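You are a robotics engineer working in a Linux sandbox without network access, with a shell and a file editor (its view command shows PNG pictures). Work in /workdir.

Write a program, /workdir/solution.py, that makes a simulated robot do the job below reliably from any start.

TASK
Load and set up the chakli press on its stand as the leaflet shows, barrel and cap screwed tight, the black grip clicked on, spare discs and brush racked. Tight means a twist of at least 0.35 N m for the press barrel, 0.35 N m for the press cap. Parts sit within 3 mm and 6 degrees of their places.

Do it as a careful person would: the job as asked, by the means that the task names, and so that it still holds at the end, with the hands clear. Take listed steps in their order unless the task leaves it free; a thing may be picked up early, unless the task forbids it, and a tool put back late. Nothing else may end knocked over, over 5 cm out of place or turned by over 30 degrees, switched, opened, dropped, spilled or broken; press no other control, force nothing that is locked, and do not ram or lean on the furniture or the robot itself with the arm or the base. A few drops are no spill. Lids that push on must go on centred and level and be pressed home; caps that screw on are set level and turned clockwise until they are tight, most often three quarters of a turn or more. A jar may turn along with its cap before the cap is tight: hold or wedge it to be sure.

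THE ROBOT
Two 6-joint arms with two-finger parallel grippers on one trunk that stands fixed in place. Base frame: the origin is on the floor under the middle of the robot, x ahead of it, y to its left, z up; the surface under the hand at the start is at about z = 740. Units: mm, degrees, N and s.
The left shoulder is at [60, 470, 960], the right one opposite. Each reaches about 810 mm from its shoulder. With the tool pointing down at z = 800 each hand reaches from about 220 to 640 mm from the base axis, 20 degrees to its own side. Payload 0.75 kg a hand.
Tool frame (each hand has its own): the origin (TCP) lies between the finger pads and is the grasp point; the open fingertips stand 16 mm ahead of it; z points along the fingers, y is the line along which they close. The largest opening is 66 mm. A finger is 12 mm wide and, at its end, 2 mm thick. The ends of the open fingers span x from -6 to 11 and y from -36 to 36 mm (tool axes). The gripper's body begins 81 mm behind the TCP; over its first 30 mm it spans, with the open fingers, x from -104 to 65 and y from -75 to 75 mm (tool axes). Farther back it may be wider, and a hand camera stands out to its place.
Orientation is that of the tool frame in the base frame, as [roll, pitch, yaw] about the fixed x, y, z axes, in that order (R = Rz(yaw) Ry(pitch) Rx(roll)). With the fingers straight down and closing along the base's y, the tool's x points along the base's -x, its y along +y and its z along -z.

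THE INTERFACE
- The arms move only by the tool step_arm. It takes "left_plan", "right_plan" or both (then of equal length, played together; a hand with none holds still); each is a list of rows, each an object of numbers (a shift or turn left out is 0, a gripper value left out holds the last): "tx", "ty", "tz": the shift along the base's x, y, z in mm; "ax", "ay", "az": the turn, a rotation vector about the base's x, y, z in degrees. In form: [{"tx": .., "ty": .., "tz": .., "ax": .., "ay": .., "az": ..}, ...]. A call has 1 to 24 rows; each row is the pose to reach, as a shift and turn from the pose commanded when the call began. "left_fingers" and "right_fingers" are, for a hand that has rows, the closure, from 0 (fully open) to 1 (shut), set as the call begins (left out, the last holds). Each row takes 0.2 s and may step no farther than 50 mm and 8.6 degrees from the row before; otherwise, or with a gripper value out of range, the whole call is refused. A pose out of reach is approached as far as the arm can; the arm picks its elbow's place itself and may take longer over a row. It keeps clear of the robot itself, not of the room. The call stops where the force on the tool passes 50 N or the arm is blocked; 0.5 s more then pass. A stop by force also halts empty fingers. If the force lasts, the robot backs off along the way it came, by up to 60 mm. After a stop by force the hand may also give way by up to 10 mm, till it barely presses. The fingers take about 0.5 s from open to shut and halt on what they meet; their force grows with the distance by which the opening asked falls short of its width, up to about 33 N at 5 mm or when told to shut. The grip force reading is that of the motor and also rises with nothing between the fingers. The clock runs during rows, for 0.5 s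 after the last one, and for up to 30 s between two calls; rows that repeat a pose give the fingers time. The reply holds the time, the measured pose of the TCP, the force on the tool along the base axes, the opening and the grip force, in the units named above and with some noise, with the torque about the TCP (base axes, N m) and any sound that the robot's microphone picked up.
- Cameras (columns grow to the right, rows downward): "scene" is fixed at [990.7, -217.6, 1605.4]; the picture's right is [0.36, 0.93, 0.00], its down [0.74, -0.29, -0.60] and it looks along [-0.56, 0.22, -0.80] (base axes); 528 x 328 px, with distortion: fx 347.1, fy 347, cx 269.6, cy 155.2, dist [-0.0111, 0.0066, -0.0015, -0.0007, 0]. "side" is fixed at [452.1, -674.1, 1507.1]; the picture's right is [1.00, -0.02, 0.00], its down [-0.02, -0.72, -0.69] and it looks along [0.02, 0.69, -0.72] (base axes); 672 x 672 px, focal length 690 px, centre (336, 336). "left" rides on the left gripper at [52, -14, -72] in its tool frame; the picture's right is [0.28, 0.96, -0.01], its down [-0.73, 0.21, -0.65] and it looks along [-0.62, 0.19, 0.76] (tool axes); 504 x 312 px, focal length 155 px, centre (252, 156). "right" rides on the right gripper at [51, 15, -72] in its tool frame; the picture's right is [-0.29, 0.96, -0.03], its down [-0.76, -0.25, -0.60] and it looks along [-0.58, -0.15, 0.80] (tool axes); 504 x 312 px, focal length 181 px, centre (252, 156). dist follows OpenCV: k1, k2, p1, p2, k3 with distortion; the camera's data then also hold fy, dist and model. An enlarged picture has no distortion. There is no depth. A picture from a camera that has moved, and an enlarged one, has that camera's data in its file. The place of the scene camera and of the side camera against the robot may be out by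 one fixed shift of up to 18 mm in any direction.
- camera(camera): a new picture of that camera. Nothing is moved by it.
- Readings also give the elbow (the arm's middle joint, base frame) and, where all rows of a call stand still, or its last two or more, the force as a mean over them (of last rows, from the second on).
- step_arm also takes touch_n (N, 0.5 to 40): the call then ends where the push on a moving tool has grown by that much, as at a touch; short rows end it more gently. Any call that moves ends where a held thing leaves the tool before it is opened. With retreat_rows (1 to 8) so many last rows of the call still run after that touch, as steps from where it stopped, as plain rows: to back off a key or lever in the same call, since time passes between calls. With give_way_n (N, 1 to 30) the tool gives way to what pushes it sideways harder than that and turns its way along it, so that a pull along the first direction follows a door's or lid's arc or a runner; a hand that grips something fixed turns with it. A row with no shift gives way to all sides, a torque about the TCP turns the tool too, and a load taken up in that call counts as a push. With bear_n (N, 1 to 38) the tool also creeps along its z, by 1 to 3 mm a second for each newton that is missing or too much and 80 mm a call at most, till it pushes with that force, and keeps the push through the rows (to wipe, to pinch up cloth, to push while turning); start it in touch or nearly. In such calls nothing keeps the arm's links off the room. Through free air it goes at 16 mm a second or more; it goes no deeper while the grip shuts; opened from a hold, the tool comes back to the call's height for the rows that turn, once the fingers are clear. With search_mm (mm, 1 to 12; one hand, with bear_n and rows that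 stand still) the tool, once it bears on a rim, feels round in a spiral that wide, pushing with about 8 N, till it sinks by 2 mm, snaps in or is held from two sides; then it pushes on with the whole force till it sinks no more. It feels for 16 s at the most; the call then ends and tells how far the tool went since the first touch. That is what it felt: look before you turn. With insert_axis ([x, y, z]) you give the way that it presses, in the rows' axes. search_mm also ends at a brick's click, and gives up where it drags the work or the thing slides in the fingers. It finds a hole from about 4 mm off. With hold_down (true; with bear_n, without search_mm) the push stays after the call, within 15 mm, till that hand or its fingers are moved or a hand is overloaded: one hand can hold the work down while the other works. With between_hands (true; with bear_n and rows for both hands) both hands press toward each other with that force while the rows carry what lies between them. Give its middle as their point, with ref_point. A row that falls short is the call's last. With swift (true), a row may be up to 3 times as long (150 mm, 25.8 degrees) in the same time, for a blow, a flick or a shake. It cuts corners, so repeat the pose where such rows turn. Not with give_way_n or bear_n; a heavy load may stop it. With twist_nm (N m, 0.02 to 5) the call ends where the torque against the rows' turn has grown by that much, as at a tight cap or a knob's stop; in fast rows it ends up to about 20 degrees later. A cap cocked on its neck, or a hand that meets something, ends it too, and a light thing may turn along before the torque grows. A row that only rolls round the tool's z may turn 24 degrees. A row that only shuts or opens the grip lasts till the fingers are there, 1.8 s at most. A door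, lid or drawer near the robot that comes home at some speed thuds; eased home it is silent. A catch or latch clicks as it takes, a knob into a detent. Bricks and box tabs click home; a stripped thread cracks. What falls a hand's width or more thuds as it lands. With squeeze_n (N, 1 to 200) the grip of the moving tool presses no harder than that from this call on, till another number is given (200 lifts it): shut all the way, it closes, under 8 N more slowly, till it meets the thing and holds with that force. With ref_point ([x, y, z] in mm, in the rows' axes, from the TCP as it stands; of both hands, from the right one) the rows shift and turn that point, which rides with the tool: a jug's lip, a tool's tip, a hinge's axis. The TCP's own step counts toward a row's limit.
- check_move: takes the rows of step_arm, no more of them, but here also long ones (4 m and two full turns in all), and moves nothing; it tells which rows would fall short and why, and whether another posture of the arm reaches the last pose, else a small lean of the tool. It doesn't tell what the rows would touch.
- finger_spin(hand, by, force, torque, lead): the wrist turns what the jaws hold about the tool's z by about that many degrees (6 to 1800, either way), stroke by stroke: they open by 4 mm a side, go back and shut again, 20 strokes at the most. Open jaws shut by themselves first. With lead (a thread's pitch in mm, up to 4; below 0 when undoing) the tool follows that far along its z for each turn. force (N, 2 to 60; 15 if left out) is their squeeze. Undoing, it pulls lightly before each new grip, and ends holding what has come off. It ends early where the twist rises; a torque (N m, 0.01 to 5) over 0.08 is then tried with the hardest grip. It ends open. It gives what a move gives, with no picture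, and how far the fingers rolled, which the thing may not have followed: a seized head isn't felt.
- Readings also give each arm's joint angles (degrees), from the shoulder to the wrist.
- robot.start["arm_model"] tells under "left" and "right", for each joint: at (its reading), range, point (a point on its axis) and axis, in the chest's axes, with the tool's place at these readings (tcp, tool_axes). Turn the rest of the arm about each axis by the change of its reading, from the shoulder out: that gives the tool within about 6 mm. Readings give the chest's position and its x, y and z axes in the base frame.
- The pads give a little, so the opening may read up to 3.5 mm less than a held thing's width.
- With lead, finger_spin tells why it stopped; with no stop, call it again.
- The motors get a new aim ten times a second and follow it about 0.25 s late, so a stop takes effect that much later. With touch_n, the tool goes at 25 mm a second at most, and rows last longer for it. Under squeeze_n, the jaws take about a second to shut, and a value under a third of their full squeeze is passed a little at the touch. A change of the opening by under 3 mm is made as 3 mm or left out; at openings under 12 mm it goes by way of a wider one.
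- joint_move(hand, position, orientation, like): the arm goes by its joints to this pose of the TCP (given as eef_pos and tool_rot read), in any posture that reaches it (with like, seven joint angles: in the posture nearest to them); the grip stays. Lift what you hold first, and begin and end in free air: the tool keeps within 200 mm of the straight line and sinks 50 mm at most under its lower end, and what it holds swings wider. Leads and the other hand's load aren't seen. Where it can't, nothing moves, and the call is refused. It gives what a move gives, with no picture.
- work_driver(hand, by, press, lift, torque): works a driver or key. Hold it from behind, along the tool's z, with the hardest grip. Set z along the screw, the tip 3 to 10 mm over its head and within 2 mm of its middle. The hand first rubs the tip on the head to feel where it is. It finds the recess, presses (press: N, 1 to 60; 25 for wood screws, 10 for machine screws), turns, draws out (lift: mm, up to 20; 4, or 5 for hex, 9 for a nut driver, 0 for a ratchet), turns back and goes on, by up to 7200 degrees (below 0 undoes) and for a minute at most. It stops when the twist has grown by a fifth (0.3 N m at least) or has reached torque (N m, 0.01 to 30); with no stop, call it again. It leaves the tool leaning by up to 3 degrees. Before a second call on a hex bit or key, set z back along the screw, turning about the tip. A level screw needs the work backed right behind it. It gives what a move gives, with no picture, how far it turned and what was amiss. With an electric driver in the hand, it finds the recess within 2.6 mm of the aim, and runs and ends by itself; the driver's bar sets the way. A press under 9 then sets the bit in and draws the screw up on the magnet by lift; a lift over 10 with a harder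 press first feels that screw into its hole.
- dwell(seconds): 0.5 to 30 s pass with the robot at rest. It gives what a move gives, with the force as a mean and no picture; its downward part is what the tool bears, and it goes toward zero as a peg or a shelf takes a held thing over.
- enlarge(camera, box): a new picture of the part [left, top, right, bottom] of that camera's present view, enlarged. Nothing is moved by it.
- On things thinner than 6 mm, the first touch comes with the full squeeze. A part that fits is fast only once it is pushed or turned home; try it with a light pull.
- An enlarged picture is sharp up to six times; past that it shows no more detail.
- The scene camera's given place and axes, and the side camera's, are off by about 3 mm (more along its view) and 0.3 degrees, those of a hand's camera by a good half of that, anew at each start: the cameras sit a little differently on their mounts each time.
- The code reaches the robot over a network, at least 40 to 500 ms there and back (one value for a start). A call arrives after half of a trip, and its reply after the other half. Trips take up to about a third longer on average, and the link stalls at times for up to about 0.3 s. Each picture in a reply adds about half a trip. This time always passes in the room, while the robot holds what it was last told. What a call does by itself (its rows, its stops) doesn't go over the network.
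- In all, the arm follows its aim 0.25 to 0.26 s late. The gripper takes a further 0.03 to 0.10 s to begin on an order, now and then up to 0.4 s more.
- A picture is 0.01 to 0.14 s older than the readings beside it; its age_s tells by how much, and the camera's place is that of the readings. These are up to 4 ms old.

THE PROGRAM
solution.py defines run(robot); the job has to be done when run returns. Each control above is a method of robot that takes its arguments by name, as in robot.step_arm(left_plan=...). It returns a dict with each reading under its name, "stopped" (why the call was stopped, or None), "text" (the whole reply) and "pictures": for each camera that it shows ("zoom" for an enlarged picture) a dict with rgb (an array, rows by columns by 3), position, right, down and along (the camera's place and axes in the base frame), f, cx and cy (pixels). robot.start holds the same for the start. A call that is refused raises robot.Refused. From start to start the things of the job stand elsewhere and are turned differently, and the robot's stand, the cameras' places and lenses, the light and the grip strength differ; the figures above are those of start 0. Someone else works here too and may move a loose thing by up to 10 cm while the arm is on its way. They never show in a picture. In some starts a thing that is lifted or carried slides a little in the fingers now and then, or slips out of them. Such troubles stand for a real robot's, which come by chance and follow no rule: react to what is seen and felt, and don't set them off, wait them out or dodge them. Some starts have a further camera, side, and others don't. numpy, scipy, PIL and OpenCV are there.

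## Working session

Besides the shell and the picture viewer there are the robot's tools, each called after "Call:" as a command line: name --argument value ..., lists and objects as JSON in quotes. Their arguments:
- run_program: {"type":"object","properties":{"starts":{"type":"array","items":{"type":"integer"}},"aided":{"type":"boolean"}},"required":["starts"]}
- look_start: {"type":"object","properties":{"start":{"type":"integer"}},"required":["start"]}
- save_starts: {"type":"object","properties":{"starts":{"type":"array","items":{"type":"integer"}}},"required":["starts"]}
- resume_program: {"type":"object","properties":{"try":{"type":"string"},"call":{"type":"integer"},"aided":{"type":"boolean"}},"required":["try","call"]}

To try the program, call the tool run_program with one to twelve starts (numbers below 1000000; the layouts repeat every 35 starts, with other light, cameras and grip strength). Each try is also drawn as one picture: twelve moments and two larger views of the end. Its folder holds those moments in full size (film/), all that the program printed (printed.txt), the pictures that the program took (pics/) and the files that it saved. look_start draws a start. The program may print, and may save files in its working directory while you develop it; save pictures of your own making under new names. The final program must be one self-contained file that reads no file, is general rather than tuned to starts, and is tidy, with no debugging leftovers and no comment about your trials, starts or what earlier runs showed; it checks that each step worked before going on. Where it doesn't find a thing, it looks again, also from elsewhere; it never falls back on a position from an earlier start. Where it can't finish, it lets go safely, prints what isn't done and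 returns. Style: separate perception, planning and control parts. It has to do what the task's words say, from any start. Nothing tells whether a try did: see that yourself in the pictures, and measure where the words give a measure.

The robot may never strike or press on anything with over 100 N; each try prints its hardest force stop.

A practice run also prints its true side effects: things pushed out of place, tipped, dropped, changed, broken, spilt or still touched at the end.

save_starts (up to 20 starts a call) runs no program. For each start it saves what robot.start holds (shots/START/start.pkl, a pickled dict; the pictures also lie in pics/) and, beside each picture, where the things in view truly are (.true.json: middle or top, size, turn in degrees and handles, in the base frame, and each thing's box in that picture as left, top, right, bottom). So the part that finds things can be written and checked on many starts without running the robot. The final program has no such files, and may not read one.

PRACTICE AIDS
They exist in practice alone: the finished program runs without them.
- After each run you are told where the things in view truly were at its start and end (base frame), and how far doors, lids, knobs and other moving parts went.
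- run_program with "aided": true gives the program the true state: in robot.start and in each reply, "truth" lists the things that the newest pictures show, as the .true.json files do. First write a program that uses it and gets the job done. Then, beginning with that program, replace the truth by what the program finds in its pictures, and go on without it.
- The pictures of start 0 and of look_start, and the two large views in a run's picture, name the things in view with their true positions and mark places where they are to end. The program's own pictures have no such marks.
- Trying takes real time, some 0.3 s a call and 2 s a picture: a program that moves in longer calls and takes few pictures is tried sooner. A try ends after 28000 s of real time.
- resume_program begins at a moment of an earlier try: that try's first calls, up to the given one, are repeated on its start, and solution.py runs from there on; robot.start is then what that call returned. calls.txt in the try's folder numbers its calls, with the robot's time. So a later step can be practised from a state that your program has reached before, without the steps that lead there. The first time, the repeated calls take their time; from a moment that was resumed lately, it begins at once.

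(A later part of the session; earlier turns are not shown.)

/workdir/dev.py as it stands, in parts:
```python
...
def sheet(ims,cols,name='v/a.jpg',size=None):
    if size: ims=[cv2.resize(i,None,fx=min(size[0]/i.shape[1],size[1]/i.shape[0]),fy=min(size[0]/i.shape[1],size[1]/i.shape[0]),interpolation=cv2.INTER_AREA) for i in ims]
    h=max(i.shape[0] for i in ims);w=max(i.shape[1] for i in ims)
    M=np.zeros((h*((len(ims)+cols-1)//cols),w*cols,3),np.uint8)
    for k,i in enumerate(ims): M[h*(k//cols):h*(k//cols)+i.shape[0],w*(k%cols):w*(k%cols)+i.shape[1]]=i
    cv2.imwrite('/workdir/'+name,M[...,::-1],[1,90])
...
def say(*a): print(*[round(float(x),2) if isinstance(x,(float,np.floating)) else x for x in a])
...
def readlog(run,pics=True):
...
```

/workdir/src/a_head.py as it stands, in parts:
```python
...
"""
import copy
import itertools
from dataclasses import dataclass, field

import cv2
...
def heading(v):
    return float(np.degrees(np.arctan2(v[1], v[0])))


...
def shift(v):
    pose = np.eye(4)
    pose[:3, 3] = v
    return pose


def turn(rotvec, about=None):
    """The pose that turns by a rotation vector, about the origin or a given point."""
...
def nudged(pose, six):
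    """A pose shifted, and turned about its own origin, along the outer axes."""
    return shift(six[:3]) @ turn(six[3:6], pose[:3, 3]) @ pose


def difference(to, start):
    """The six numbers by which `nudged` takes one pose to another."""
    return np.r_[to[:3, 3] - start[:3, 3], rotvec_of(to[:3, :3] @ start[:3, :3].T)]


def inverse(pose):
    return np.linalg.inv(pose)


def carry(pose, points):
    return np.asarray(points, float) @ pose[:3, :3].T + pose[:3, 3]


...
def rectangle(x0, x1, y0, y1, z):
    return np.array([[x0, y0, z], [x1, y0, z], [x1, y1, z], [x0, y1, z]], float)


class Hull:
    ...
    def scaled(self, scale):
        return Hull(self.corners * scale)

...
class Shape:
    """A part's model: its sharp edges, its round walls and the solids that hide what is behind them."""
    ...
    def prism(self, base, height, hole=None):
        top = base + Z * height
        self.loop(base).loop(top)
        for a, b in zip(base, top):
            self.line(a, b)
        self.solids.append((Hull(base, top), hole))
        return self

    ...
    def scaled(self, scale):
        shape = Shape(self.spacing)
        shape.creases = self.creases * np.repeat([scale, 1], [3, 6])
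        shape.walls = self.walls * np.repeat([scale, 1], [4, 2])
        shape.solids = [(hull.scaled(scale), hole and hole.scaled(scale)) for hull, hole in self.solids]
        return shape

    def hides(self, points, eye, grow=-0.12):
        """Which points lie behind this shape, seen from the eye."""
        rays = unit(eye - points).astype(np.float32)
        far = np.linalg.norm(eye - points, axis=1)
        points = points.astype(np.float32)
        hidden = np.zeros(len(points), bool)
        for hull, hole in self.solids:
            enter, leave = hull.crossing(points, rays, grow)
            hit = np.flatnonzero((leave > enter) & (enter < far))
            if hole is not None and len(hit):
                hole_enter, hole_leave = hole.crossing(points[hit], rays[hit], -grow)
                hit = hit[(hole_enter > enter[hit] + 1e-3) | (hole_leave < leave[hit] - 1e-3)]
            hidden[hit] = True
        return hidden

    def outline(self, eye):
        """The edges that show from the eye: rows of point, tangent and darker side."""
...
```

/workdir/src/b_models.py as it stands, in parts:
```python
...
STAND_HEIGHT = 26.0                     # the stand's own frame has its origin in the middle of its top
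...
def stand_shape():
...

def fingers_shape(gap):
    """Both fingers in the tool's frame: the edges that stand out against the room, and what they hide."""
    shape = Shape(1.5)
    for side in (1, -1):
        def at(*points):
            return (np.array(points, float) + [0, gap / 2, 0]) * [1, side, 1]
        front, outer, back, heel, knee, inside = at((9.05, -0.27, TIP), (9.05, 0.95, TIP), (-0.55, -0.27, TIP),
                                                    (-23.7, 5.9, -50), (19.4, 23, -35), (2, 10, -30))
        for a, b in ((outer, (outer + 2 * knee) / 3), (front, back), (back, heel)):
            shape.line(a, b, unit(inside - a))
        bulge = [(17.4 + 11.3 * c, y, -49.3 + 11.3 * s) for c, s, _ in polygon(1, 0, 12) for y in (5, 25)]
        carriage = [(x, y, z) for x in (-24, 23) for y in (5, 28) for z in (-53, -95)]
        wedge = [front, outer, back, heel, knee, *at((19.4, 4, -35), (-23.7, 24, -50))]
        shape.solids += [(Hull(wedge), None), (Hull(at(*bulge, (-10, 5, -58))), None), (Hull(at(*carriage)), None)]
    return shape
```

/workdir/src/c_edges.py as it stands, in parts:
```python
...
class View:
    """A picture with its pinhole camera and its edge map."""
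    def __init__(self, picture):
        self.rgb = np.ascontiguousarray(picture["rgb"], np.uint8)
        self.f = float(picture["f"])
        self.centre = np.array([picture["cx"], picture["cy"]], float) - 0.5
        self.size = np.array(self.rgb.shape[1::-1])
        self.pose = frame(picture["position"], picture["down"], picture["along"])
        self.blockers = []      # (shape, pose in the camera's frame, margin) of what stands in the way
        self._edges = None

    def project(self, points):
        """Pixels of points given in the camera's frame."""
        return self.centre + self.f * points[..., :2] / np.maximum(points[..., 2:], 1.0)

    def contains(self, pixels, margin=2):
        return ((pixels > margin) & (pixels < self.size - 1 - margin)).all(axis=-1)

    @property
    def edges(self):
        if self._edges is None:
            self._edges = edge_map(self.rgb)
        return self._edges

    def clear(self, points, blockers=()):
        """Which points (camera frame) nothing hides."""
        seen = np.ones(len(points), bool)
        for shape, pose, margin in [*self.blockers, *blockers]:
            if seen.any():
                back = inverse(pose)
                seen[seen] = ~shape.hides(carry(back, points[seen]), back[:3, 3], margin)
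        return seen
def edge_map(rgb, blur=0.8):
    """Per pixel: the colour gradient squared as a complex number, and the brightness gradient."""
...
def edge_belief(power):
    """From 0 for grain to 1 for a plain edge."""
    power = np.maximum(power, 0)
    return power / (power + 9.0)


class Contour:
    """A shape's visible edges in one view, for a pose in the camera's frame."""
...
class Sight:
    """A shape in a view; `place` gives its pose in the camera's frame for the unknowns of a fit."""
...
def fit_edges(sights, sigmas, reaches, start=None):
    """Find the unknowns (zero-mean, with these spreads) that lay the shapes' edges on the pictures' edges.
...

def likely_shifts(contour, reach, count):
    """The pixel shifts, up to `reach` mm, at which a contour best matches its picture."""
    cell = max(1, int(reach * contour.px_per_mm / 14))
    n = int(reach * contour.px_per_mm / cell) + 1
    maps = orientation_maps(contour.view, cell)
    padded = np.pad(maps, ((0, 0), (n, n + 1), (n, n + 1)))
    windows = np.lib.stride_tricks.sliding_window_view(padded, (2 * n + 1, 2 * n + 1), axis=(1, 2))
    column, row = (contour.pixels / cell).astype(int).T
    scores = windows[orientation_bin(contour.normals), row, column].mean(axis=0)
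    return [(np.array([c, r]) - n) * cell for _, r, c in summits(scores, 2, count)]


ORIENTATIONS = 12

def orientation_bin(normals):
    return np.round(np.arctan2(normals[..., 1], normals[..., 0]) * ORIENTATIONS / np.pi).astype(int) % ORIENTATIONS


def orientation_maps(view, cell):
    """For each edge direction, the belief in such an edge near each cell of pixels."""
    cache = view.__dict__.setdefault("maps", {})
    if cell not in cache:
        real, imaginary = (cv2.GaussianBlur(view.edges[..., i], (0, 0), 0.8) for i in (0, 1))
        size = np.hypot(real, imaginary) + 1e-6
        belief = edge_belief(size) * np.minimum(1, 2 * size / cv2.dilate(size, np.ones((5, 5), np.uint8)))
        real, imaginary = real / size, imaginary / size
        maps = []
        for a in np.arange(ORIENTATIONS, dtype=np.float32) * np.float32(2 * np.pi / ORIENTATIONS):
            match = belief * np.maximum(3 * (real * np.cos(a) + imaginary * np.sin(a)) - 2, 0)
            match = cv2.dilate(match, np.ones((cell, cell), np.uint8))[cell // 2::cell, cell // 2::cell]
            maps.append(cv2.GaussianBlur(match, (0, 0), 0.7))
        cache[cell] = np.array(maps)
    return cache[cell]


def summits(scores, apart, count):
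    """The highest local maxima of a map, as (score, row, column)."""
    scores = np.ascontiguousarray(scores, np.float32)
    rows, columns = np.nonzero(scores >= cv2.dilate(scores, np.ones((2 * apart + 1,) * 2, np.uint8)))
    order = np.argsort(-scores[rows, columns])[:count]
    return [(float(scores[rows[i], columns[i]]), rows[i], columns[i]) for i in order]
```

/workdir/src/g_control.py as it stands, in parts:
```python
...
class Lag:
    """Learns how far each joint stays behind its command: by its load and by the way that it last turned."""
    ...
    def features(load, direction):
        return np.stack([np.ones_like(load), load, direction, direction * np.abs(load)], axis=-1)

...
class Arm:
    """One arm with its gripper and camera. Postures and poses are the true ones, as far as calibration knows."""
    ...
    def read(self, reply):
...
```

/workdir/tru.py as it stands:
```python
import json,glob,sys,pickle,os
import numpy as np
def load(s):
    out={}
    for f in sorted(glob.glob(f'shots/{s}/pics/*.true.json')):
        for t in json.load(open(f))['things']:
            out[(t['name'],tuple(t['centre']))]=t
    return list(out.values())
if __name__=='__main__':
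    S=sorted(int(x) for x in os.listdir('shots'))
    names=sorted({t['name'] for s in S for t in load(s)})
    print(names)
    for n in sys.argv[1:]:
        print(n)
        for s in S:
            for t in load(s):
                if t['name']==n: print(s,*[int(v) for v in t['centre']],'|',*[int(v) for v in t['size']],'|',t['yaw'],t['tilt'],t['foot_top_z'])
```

View /workdir/v/a.png

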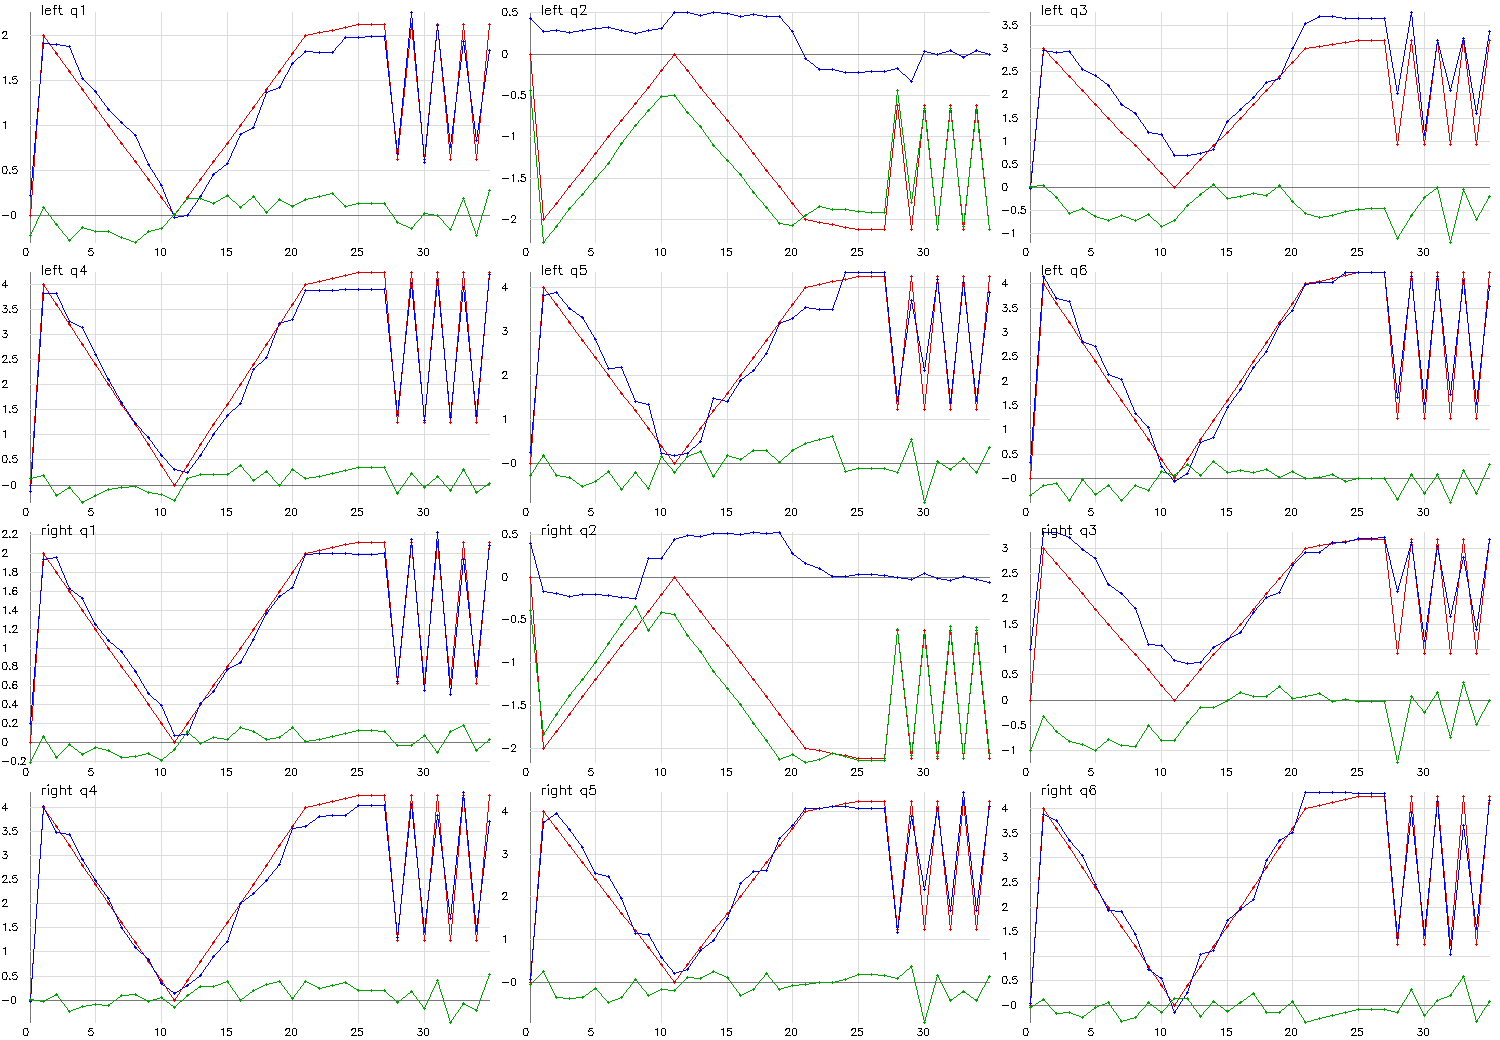

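```bash
cd /workdir
cat > /tmp/m.py <<'E'
import sys; sys.path.insert(0,'/workdir')
from dev import *
ALL=pickle.load(open('/tmp/lag.pkl','rb'))
E=np.array([a[1]-a[4] for a in ALL if a[6]>100]); print(E.std(0),abs(E).max(0))
for j,cols in enumerate(([2],[1,2,3],[1,3],[1,2],[1,2],[2])):
  for fast in (0,1):
    A=[a for a in ALL if a[5][j]*a[2][j]>.3 and (a[6]>100)==fast]; F=np.array([Lag.features(a[8],a[2])[j][cols] for a in A]); y=np.array([a[3][j] for a in A]); t=np.linalg.lstsq(F,y,rcond=None)[0]; print(j,fast,len(A),t.round(3).tolist(),(y-F@t).std().round(2))
ims=[r['pictures']['zoom']['rgb'] for n,k,r in readlog('009_start15') if n=='enlarge']
sheet(ims,8,size=(240,150))
E
python /tmp/m.py
```

```text
[0.14 0.27 0.46 0.14 0.36 0.26] [0.49 1.42 2.72 0.5  1.39 0.81]
0 0 7 [0.045] 0.09
0 1 391 [0.131] 0.12
1 0 753 [-0.129, 0.282, 0.057] 0.15
1 1 512 [-0.134, 0.282, 0.051] 0.21
2 0 735 [-0.102, 0.072] 0.28
2 1 522 [-0.098, 0.061] 0.4
3 0 58 [-1.38, -0.113] 0.15
3 1 155 [-0.701, 0.013] 0.12
4 0 1068 [-0.486, 0.127] 0.26
4 1 517 [-0.751, 0.09] 0.27
5 0 196 [-0.051] 0.21
5 1 371 [0.135] 0.21
```

View /workdir/v/a.jpg

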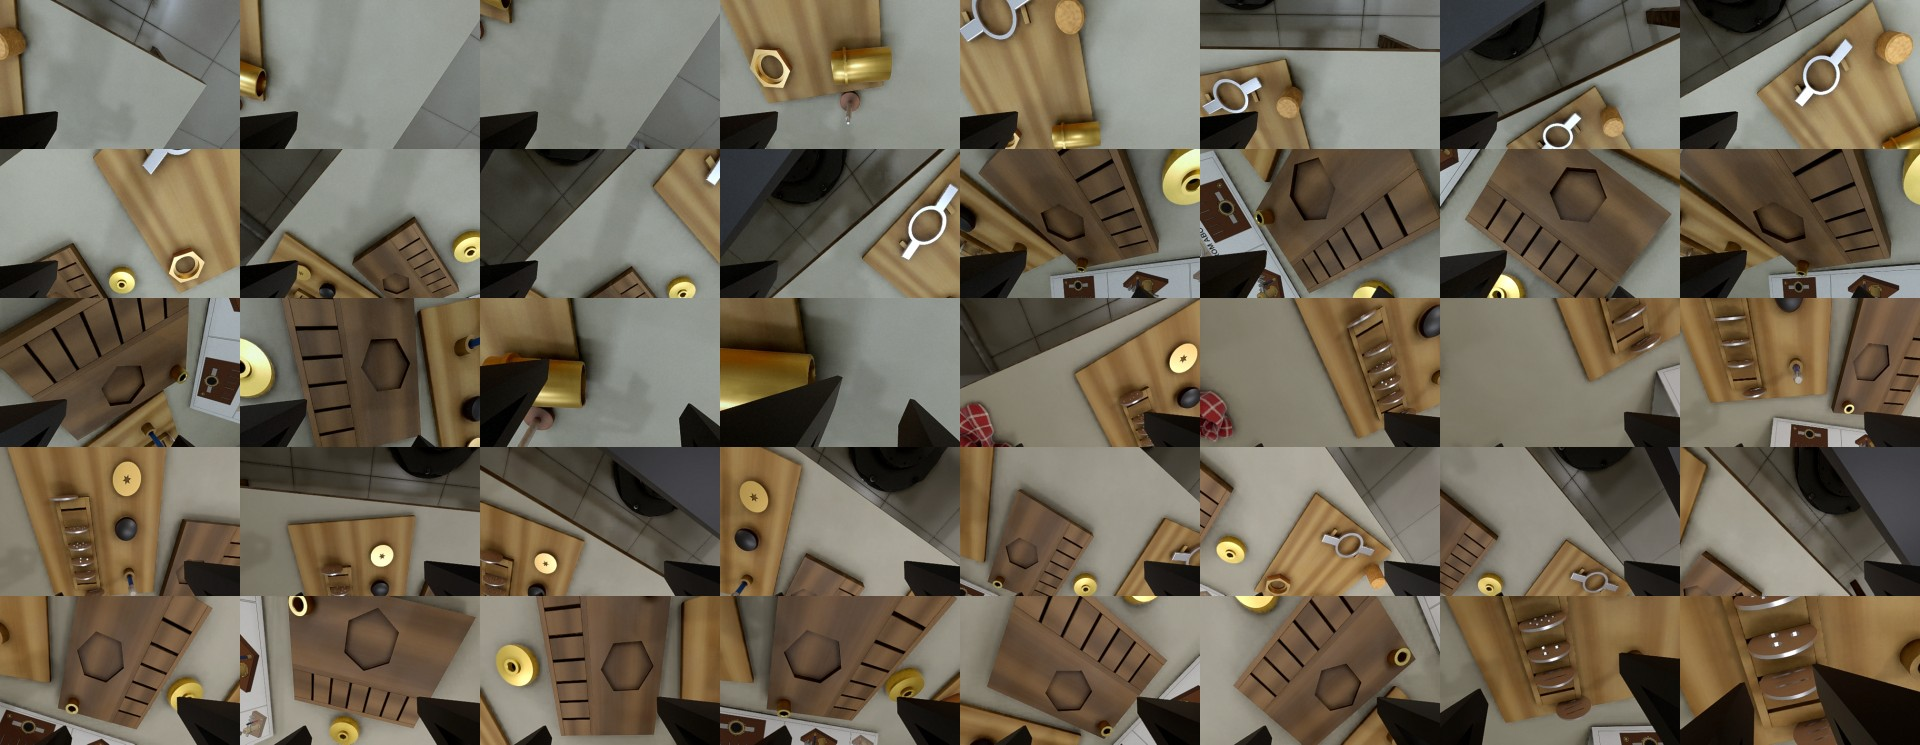

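```bash
cd /workdir && python - <<'E'
s=open('src/a_head.py').read()
s=s.replace('''    def hides(self, points, eye, grow=-0.12):''','''    def thinned(self, count):
        """The same shape with about this many edge samples."""
        shape = copy.copy(self)
        stride = max(1.0, (len(self.creases) + 2 * len(self.walls)) / count)
        shape.creases, shape.walls = (rows[np.arange(0, len(rows) - 0.01, stride).astype(int)]
                                      for rows in (self.creases, self.walls))
        return shape

    @property
    def corners(self):
        return np.vstack([hull.corners for hull, _ in self.solids])

    def hides(self, points, eye, grow=-0.12):''')
s=s.replace("import copy\nimport itertools\n","import copy\nimport functools\nimport itertools\n")
open('src/a_head.py','w').write(s)
s=open('src/b_models.py').read()
s=s.replace("def fingers_shape(gap):","@functools.lru_cache(maxsize=32)\ndef fingers_shape(gap):")
open('src/b_models.py','w').write(s)
s=open('src/c_edges.py').read()
i=s.index('def likely_shifts'); j=s.index('ORIENTATIONS = 12')
s=s[:i]+s[j:]
i=s.index('def orientation_maps'); j=s.index('def summits')
s=s[:i]+'''def orientation_maps(view, cell):
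    """For each edge direction, the belief in such an edge near each cell of pixels; -1 where nothing is seen."""
    if cell not in view.maps:
        real, imaginary = (cv2.GaussianBlur(view.edges[..., i], (0, 0), 0.8) for i in (0, 1))
        size = np.hypot(real, imaginary) + 1e-6
        belief = edge_belief(size) * np.minimum(1, 2 * size / cv2.dilate(size, np.ones((5, 5), np.uint8)))
        real, imaginary = real / size, imaginary / size
        thin = np.s_[cell // 2::cell, cell // 2::cell]
        maps = []
        for a in np.arange(ORIENTATIONS, dtype=np.float32) * np.float32(2 * np.pi / ORIENTATIONS):
            match = belief * np.maximum(3 * (real * np.cos(a) + imaginary * np.sin(a)) - 2, 0)
            maps.append(cv2.GaussianBlur(cv2.dilate(match, np.ones((cell + 1,) * 2, np.uint8))[thin], (0, 0), 0.6))
        maps = np.where(view.blocked()[thin], np.float32(-1), maps)
        view.maps[cell] = np.pad(maps, ((0, 0), (1, 1), (1, 1)), constant_values=-1)
    return view.maps[cell]


def slide(view, shape, pose, shifts, step):
    """Slide a shape by each shift: which share of its edges the picture bears out, and which share it shows."""
    middle = shifts.mean(axis=0)
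    seen_as = inverse(view.pose) @ shift(middle) @ pose
    rows = shape.outline(inverse(seen_as)[:3, 3])
    points = carry(seen_as, rows[:, :3])
    along = view.project(points + 0.1 * rows[:, 3:6] @ seen_as[:3, :3].T) - view.project(points)
    cell = int(np.clip(round(step * view.f / max(seen_as[2, 3], 30)), 2, 16))
    maps = orientation_maps(view, cell)
    moves = ((shifts - middle) @ view.pose[:3, :3]).astype(np.float32)
    x, y, z = points.T.astype(np.float32)[:, :, None] + moves.T[:, None]
    zoom = np.float32(view.f / cell) / np.maximum(z, 1)
    index = orientation_bin(along[:, ::-1] * [1, -1])[:, None].astype(np.int32)
    for coordinate, centre, size in ((y, view.centre[1], maps.shape[1]), (x, view.centre[0], maps.shape[2])):
        at = coordinate * zoom + np.float32((centre + 0.5) / cell + 1)
        index = index * size + at.clip(0, size - 1).astype(np.int32)
    beliefs = maps.take(index)
    return np.maximum(beliefs, 0).mean(axis=0), (beliefs >= 0).mean(axis=0)


def likely_shifts(view, shape, pose, reach, count):
    """The shifts across the view, up to `reach` mm, at which a shape best matches the picture."""
    steps = np.linspace(-reach, reach, 29)
    shifts = np.stack(np.meshgrid(steps, steps), axis=-1) @ view.pose[:3, :2].T
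    borne, shown = slide(view, shape.thinned(200), pose, shifts.reshape(-1, 3), reach / 14)
    return [shifts[row, column] for _, row, column in summits((borne / (shown + 0.1)).reshape(29, 29), 2, count)]


def vote(views, shape, pose, shifts, step, tile=120):
    """For a grid of shifts, `step` mm apart, how well the views together bear a shape out."""
    borne, shown = np.zeros((2, *shifts.shape[:2]))
    middle = carry(pose, shape.corners.mean(axis=0))
    size = np.ptp(shape.corners, axis=0).max() / 3
    rows, columns = np.indices(shifts.shape[:2]) // int(tile / step)
    tiles = rows * 100 + columns
    for view in views:
        centres = carry(inverse(view.pose), shifts + middle)
        near = view.contains(view.project(centres), -size * view.f / np.maximum(centres[..., 2:], 50))
        near &= centres[..., 2] > 50
        for number in np.unique(tiles[near]):
            chosen = near & (tiles == number)
            more_borne, more_shown = slide(view, shape, pose, shifts[chosen], step)
            borne[chosen] += more_borne
            shown[chosen] += more_shown
    return borne / (shown + 0.4)


'''+s[j:]
s=s.replace('''        self._edges = None

''','''        self.maps = {}

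''').replace('''    @property
    def edges(self):
        if self._edges is None:
            self._edges = edge_map(self.rgb)
        return self._edges
''','''    @functools.cached_property
    def edges(self):
        return edge_map(self.rgb)

    def blocked(self):
        """The pixels that the hand and what it holds cover."""
        mask = np.zeros(self.rgb.shape[:2], np.uint8)
        for shape, pose, _ in self.blockers:
            for hull, _ in shape.solids:
                pixels = self.project(carry(pose, hull.corners)).clip(-3e4, 3e4).astype(np.int32)
                cv2.fillConvexPoly(mask, cv2.convexHull(pixels), 1)
        return cv2.dilate(mask, np.ones((13, 13), np.uint8)) > 0
''')
open('src/c_edges.py','w').write(s)
E
cat > src/e_calibration.py <<'E'


# ============================================================================ perception: calibration

TABLE_ROUGHLY = 740.0
FREE = np.array([30.0, 30, 30, 6, 6, 6])


def grid(x0, x1, y0, y1, step):
    x, y = np.meshgrid(np.arange(x0, x1 + 1e-6, step), np.arange(y0, y1 + 1e-6, step), indexing="ij")
    return np.stack([x, y, 0 * x], axis=-1)


def fit_in_view(view, shape, pose, sigmas, reach, blockers=(), tries=4):
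    """The best fit of a shape to one picture, within `reach` mm of a pose. Returns the pose and the fit."""
    back = inverse(view.pose)
    sight = Sight(view, shape, lambda x: back @ nudged(pose, x), [(s, back @ p, 0.8) for s, p in blockers])
    starts = [np.zeros(3)] + (likely_shifts(view, shape, pose, reach, tries) if reach > 3 else [])
    rounds = [r for r in (9, 5) if r < reach / 2] + [3, 1.5, 1]
    fits = [fit_edges([sight], sigmas, rounds, np.r_[start, 0, 0, 0] * (np.array(sigmas) > 0)) for start in starts]
    best = max(fits, key=lambda fit: fit.score * min(1, fit.counts[0] / (0.7 * fits[0].counts[0] + 1)))
    return nudged(pose, best.unknowns), best


def spot_stand(view):
    """Look for the stand in a picture whose camera is only roughly known. Returns its pose and the fit."""
    shape = stand_shape()
    spots = grid(300, 680, -260, 260, 7) + Z * (TABLE_ROUGHLY + STAND_HEIGHT)
    guesses = []
    for scale in (0.95, 1.05):
        sparse = shape.scaled(scale).thinned(220)
        for yaw in range(0, 360, 6):
            scores = vote([view], sparse, turn(Z * yaw), spots, 7, tile=600)
            guesses += [(score, shift(spots[r, c]) @ turn(Z * yaw)) for score, r, c in summits(scores, 3, 1)]
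    guesses.sort(key=lambda guess: -guess[0])
    return max((fit_in_view(view, shape, pose, FREE, 20, tries=0) for _, pose in guesses[:14]),
               key=lambda found: found[1].score * min(1, found[1].counts[0] / 300))


def fit_mount(views, mount):
    """From pictures of the fingers: by how much the camera sits otherwise than told, and how sure that is."""
    def place(x):
        return inverse(nudged(mount, x))
    sights = []
    for view in map(copy.copy, views):
        fingers, view.blockers = view.blockers[0][0], []
        sights.append(Sight(view, fingers, place))
    sigmas = np.repeat([1.7, 0.2], 3)
    starts = [(0, 0), (2, -1), (-2, -1), (0, 1.5), (0, -3)]
    return max((fit_edges(sights, sigmas, [4, 2.5, 1.5, 1], [x, y, 0, 0, 0, 0]) for x, y in starts),
               key=lambda fit: fit.score)


def whitening(covariance, floor):
    return np.linalg.inv(np.linalg.cholesky(covariance + np.diag(floor) ** 2))


class Calibration:
    """Finds both arms' joint offsets and camera mounts, and the stand's pose and scale, from views of the stand."""

    def __init__(self, arms):
        self.arms = arms
        self.told_mounts = [arm.mount for arm in arms]
        self.mount_priors = [(np.zeros(6), np.diag(np.repeat([1 / 1.7, 1 / 0.2], 3)))] * len(arms)
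        self.sightings = []     # (arm number, joint readings, the stand in the camera's frame, its whitening)
        self.unknowns = np.zeros(5 + 12 * len(arms))
        self.first_stand = self.stand = None
        self.scale = 1.0

    def add_fingers(self, arm, views):
        number = self.arms.index(arm)
        fit = fit_mount(views, self.told_mounts[number])
        say("fingers", arm.name, fit.score, fit.unknowns)  # DEV
        if fit.score > 0.6:
            self.mount_priors[number] = fit.unknowns, whitening(fit.covariance, [0.25, 0.2, 0.5, 0.1, 0.1, 0.1])
            arm.mount = nudged(self.told_mounts[number], fit.unknowns)
        return fit.score > 0.6

    def add_stand(self, arm, view):
        """Use a picture of the stand, if it shows well in it."""
        if self.stand is None:
            pose, fit = spot_stand(view)
        else:
            pose, fit = fit_in_view(view, stand_shape().scaled(self.scale), self.stand, FREE, 40, tries=5)
        say("stand view", arm.name, fit.score, fit.counts, fit.unknowns)  # DEV
        if fit.score < 0.5 or fit.counts[0] < 200:
            return False
        if self.stand is None:
            self.first_stand = shift(pose[:3, 3]) @ turn(Z * heading(pose[:, 0]))
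        seen = inverse(view.pose) @ pose
        seen[:3, 3] /= self.scale
        to_camera = np.kron(np.eye(2), view.pose[:3, :3].T)
        weights = whitening(to_camera @ fit.covariance @ to_camera.T * 2, np.repeat([0.25, 0.08], 3))
        self.sightings.append((self.arms.index(arm), view.joints, seen, weights))
        self.solve()
        return True

    def unpack(self, x):
        per_arm = x[5:].reshape(-1, 2, 6)
        mounts = [nudged(told, errors[1]) for told, errors in zip(self.told_mounts, per_arm)]
        return nudged(self.first_stand, np.r_[x[:3], 0, 0, x[3]]), 1 + x[4] / 100, per_arm, mounts

    def misses(self, x):
        stand, scale, per_arm, mounts = self.unpack(x)
        misses = [[x[4] / 5, (stand[2, 3] - STAND_HEIGHT - TABLE_ROUGHLY) / 10]]
        for (offsets, mount_error), (mean, weights) in zip(per_arm, self.mount_priors):
            misses += [offsets / [1.5, 1, 1, 4, 2, 4], weights @ (mount_error - mean)]
        for number, joints, seen, weights in self.sightings:
            expected = inverse(self.arms[number].chain.pose(joints + per_arm[number, 0]) @ mounts[number]) @ stand
            expected[:3, 3] /= scale
            misses.append(weights @ difference(expected, seen))
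        return np.concatenate(misses)

    def solve(self):
        self.unknowns = least_squares(self.misses, self.unknowns, loss="soft_l1", f_scale=2.5, ftol=1e-3).x
        self.stand, self.scale, per_arm, mounts = self.unpack(self.unknowns)
        for arm, errors, mount in zip(self.arms, per_arm, mounts):
            arm.offsets, arm.mount = errors[0], mount
E
cat >> dev.py <<'E'
class Stub: pass
def views009(run):
    V=[];tag=None
    for n,k,r in readlog(run):
        if n=='start': rb=Stub(); rb.start=r; A={h:Arm(rb,h) for h in('left','right')}
        if n=='note' and k!='lag': tag=k
        if n!='note' and 'left_eef_pos' in r: last=r
        if n=='enlarge':
            a=A[k['camera']]; a.read(last); v=View(r['pictures']['zoom']); v.arm=a; v.joints=a.measured; v.gap=a.gap; v.tag=tag; V.append(v)
    return A,V,rb.start
def seat(v):
    a=v.arm; v.pose=a.chain.pose(v.joints+a.offsets)@a.mount; v.blockers=[(fingers_shape(round(v.gap)),inverse(a.mount),1.0)]; return v
E
cat > exp/g1.py <<'E'
import sys; sys.path.insert(0,'/workdir')
from dev import *
from tru import load
import dev
log=[]; dev.say=lambda *a:log.append(a)
for s in sys.argv[1:]:
    t0=time.time(); A,V,st=views009(f'009_start{s}'); C=Calibration(list(A.values())); log.clear()
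    t=[t for t in load(s) if t['name']=='press stand'][0]
    for a in A.values():
        C.add_fingers(a,[seat(v) for v in V if v.arm is a and v.tag=='fingers'])
    sv=[seat(v) for v in V if v.tag=='survey']; v=max(sv,key=lambda v:len(Contour(v,stand_shape(),inverse(v.pose)@shift(t['centre'])@turn(Z*t['yaw'])))); C.add_stand(v.arm,v); t1=time.time()
    for v in V:
        if v.tag=='calib': C.add_stand(v.arm,seat(v))
    m=C.misses(C.unknowns)
    print(s,'t',round(t1-t0,1),round(time.time()-t1,1),'err',C.stand[:3,3]-t['centre']-[0,0,3*C.scale],round(heading(C.stand[:,0])-t['yaw'],1),'scale',round(C.scale,3),round(sum(t['size'][:2])/350,3),'res',m[26:].reshape(-1,6).std(0),'mount',C.unknowns[11:14]-log[0][3][:3],C.unknowns[23:26]-log[1][3][:3])
    print('    ',np.array([l[2] for l in log]))
    pickle.dump((C.stand,C.scale,{h:(a.offsets,a.mount) for h,a in A.items()}),open(f'runs/009_start{s}/cal.pkl','wb'))
E
python exp/g1.py 1 2 8 10 13 15 > /tmp/o1 2>&1 & python exp/g1.py 17 19 21 22 25 32; wait; cat /tmp/o1
```

```text
17 t 1.6 1.8 err [-2.27  2.43  1.1 ] 0.4 scale 0.995 0.991 res [0.55 0.43 0.69 0.48 0.42 0.44] mount [-0.03 -0.25  0.26] [-0.01 -0.01 -0.02]
     [0.87 0.77 0.87 0.89 0.88 0.86 0.86 0.9  0.85 0.92 0.87 0.83 0.92 0.9  0.9 ]
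19 t 1.3 1.6 err [0.54 2.12 0.34] 0.0 scale 1.037 1.04 res [0.48 0.59 0.35 0.38 0.6  0.29] mount [-0.18 -0.12  0.08] [-0.02  0.29  0.12]
     [0.91 0.76 0.92 0.91 0.9  0.87 0.92 0.83 0.91 0.86 0.89 0.88 0.88 0.87 0.85]
21 t 1.2 1.6 err [-2.87 -0.09  0.4 ] -0.2 scale 0.962 0.96 res [0.46 0.54 0.49 0.26 0.34 0.4 ] mount [-0.01 -0.11  0.21] [-0.05  0.28 -0.13]
     [0.8  0.9  0.89 0.88 0.93 0.89 0.91 0.88 0.89 0.89 0.88 0.89 0.9  0.89 0.85]
22 t 1.3 1.9 err [-4.32  2.81  0.73] 0.4 scale 0.946 0.946 res [0.61 0.54 0.38 0.49 0.8  0.61] mount [ 0.09 -0.2  -0.26] [-0.08  0.34  0.02]
     [0.82 0.89 0.85 0.86 0.82 0.85 0.85 0.85 0.85 0.88 0.93 0.9  0.91 0.89 0.91]
25 t 1.3 1.7 err [12.58  4.98  2.52] 0.3 scale 1.02 1.02 res [0.48 0.52 0.47 0.34 0.34 0.26] mount [ 0.12 -0.21 -0.  ] [ 0.07 -0.03  0.2 ]
     [0.85 0.79 0.92 0.87 0.9  0.84 0.85 0.86 0.88 0.91 0.95 0.93 0.94 0.9  0.92]
32 t 1.4 1.8 err [ 2.73 -1.28  0.25] -0.2 scale 1.06 1.06 res [0.42 0.57 0.29 0.36 0.46 0.33] mount [ 0.11 -0.01 -0.14] [-0.02  0.09  0.3 ]
     [0.94 0.93 0.81 0.85 0.85 0.83 0.84 0.84 0.83 0.92 0.86 0.86 0.92 0.84 0.84]
1 t 1.8 1.7 err [-0.39 -0.8   0.26] 0.5 scale 1.041 1.04 res [0.38 0.53 0.33 0.3  0.46 0.34] mount [-0.04 -0.21  0.09] [-0.01  0.2  -0.01]
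     [0.77 0.92 0.9  0.92 0.89 0.86 0.87 0.89 0.85 0.91 0.91 0.87 0.91 0.92 0.85]
2 t 1.4 1.6 err [ 4.44 -2.43  0.75] 0.4 scale 0.988 0.986 res [0.63 0.44 0.47 0.47 0.41 0.35] mount [-0.01 -0.29  0.01] [-0.09  0.17  0.07]
     [0.84 0.84 0.87 0.82 0.83 0.83 0.84 0.84 0.84 0.87 0.94 0.89 0.93 0.83 0.84]
8 t 1.3 1.7 err [ 1.38  2.45 -1.52] 0.4 scale 1.038 1.04 res [0.42 0.45 0.29 0.32 0.63 0.35] mount [-0.02 -0.32  0.04] [-0.08  0.18 -0.02]
     [0.93 0.83 0.91 0.87 0.86 0.87 0.87 0.9  0.81 0.9  0.88 0.84 0.9  0.9  0.91]
10 t 1.2 1.7 err [0.52 3.52 0.24] -0.4 scale 0.964 0.963 res [0.48 0.56 0.41 0.42 0.34 0.27] mount [ 0.08 -0.01 -0.16] [-0.17  0.21  0.19]
     [0.89 0.8  0.89 0.86 0.9  0.88 0.9  0.89 0.89 0.91 0.87 0.89 0.91 0.84 0.84]
13 t 1.2 1.7 err [ 2.75 -2.57  1.73] -0.4 scale 0.965 0.966 res [0.51 0.53 0.48 0.52 0.87 0.57] mount [-0.12 -0.02  0.31] [ 0.07  0.24 -0.38]
     [0.92 0.92 0.9  0.9  0.9  0.89 0.91 0.91 0.92 0.86 0.87 0.88 0.9  0.89 0.88]
15 t 1.3 1.8 err [1.7  4.24 0.69] 0.2 scale 1.04 1.04 res [0.5  0.18 0.36 0.25 0.2  0.23] mount [ 0.11 -0.14  0.11] [0.09 0.17 0.08]
     [0.85 0.87 0.92 0.89 0.86 0.93 0.88 0.89 0.91 0.89 0.88 0.9  0.89 0.89 0.88]
```

```bash
cd /workdir && cat >> dev.py <<'E'
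def cal009(s):
    A,V,st=views009(f'009_start{s}'); stand,scale,c=pickle.load(open(f'/workdir/runs/009_start{s}/cal.pkl','rb'))
    for h,a in A.items(): a.offsets,a.mount=c[h]
    return A,[seat(v) for v in V],stand,scale
S009=[1,2,8,10,13,15,17,19,21,22,25,32]
E
cat > exp/g2.py <<'E'
import sys; sys.path.insert(0,'/workdir')
from dev import *
ims=[]
for s in S009:
    A,V,stand,scale=cal009(s); top=stand[2,3]-26*scale+12
    G=grid(220,760,-600,600,2.5)[::-1,::-1]+Z*top; acc=np.zeros(G.shape);w=np.zeros(G.shape[:2])+1e-6
    SV=[v for v in V if v.tag=='survey']
    for v in SV:
        u=v.project(carry(inverse(v.pose),G)).astype(np.float32); m=cv2.remap((~v.blocked()).astype(np.float32),u,None,0); acc+=cv2.remap(cv2.blur(v.rgb,(2,2)),u,None,1,borderMode=1)*m[...,None]; w+=m
    im=(acc/w[...,None]).astype(np.uint8); out=[]
    for side in (1,-1):
        sh=Shape(5).prism(rectangle(-155,155,-120,120,-12),12); vs=[v for v in SV if v.arm.side==side]
        sp=grid(340,560,stand[1,3]+side*280-90,stand[1,3]+side*280+90,8)+Z*top; gs=[]
        for yaw in range(-24,25,3):
            sc=vote(vs,sh.thinned(150),turn(Z*yaw),sp,14,900); gs+=[(a,shift(sp[r,c])@turn(Z*yaw)) for a,r,c in summits(sc,2,1)]
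        gs.sort(key=lambda g:-g[0]); F=[]
        for _,P in gs[:4]:
            pl=lambda x,P=P:nudged(P,[*x[:3],0,0,x[3]])@np.diag([1+x[4],1+x[5],1+x[6],1])
            f=fit_edges([Sight(v,sh,lambda x,b=inverse(v.pose):b@pl(x)) for v in vs],[20,20,3,5,.1,.1,.1],[20,12,6,3,2]); F.append((f.score,pl(f.unknowns),f))
        sc,P,f=max(F,key=lambda f:f[0]); out+=[round(sc,2),(1+f.unknowns[4:])*[310,240,12],round(f.unknowns[2],1),round(heading(P[:,0]))]
        c=carry(P,rectangle(-155,155,-120,120,0)); cv2.polylines(im,[np.c_[(600-c[:,1])/2.5,(760-c[:,0])/2.5].astype(np.int32)],True,(0,255,0))
    print(s,round(scale,3),*out); ims.append(im)
sheet(ims,3)
E
time python exp/g2.py
```

```text
1 1.041 0.68 [300.5  240.43   9.74] -2.1 3 0.7 [311.08 249.25  11.28] -0.5 -3
2 0.988 0.63 [313.41 220.09   8.34] 2.8 8 0.52 [295.11 236.9    8.23] -5.1 6
8 1.038 0.66 [299.35 250.79  10.06] -3.4 13 0.63 [310.62 247.34   8.42] 2.9 7
10 0.964 0.73 [291.77 249.92  10.72] -0.4 -2 0.79 [288.19 230.71   9.21] -0.6 4
13 0.965 0.52 [312.41 251.24  10.5 ] -4.2 -7 0.63 [288.23 229.81   9.58] -1.9 1
15 1.04 0.64 [299.17 235.02   9.73] -1.4 10 0.73 [309.84 247.58   9.29] 0.8 8
17 0.995 0.59 [298.53 221.66   8.65] 1.2 3 0.82 [296.65 236.19   8.8 ] 1.6 -2
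19 1.037 0.67 [312.56 251.01   6.44] -1.9 3 0.78 [309.96 249.62   3.18] -1.3 8
21 0.962 0.75 [312.11 233.16  13.5 ] 1.4 4 0.7 [288.14 230.01   8.7 ] 1.0 9
22 0.946 0.72 [309.84 243.88   9.05] -2.8 -1 0.58 [282.66 225.24   8.07] 0.5 4
25 1.02 0.75 [312.84 250.43   9.65] -0.8 16 0.82 [304.97 244.24   9.65] 0.2 -9
32 1.06 0.67 [308.73 244.92   8.29] -3.2 -5 0.68 [316.44 253.38   7.53] 0.8 -3
real	0m15.476s
user	0m15.527s
sys	0m0.240s
```

View /workdir/v/a.jpg

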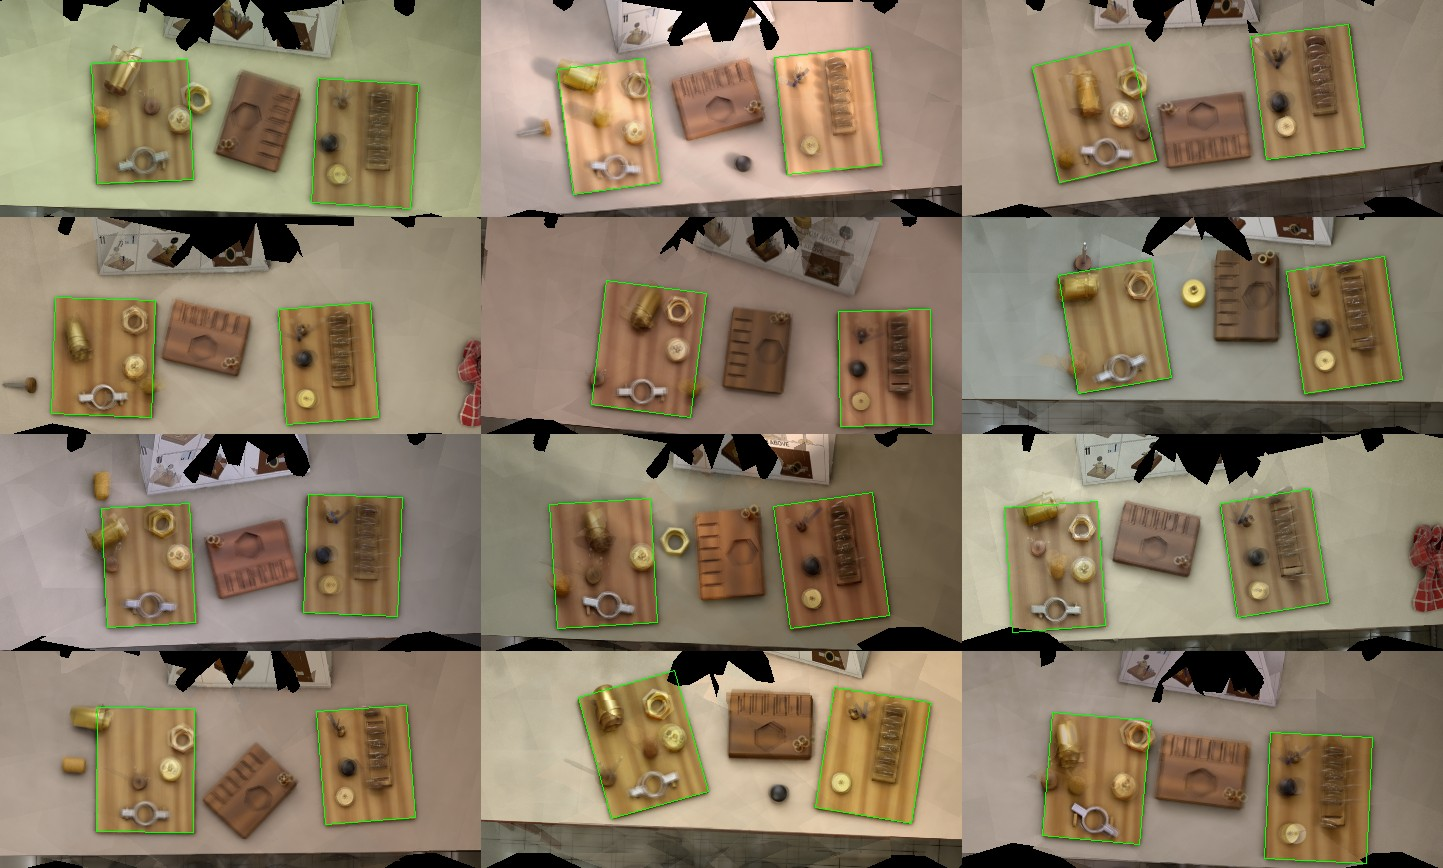

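```bash
cd /workdir && cat > /tmp/m.py <<'E'
import sys; sys.path.insert(0,'/workdir')
from dev import *
from tru import load
R=[]
for s in range(35):
    if s==16: continue
    T={t['name']:t for t in load(s)}; st=T['press stand']; sc=sum(st['size'][:2])/350; z=st['centre'][2]-23*sc
    f=lambda n,h:T[n]['centre'][2]-h*sc-z if n in T else np.nan
    R.append([sc,f('press cap',14),f('six sided press ring',9),f('steel wing grip',3),f('black palm grip',13.5),f('blue disc brush',42.5),f('brass star disc',1.2),f('steel press disc',22.5)])
R=np.array(sorted(R)); print(np.nanmedian(R[:11],0),np.nanmedian(R[11:23],0),np.nanmedian(R[23:],0),sep='\n'); print(R[:,3].round(1))
print([[t['tilt'] for t in load(s) if t['name']=='press barrel'] for s in range(35) if s!=16])
ims=[]
for s in (19,22):
    A,V,st=views009(f'009_start{s}'); ims+=[v.rgb for v in V if v.arm.name=='right'][3:5]
L=pickle.load(open(f'runs/006_start20/log.pkl','rb'))
for name in ('steel press disc','steel wing grip','brass star disc'): ims+=[r['pictures']['zoom']['rgb'] for n,k,r in L if r.get('tag')==name][0:5:2]
sheet(ims[:12],4,size=(420,270))
E
python /tmp/m.py
```

```text
[ 0.96 11.64 11.44 19.2  11.12 11.28 19.93 11.47]
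[ 1.01 12.12 12.18 20.36 11.62 12.25 20.96 11.51]
[ 1.04 11.36 11.56 19.63 12.72 12.72 21.67 12.52]
[18.6 18.8 18.9 18.9 18.9 19.2 20.2 21.2 20.3 21.3 19.3 20.3 19.5 20.6 20.7 21.8 19.1 21.1 19.2 21.2 19.2 18.3 20.4 21.4 19.5 19.6 19.7 20.8 18.8 18.8 18.8 19.8 20.8
 16.2]
[[86], [86], [86], [90], [84], [86], [74], [86], [86], [77], [86], [85], [86], [86], [86], [86], [84], [86], [86], [75], [86], [76], [80], [83], [86], [101], [86], [76], [81], [86], [86], [86], [105], [86]]
```

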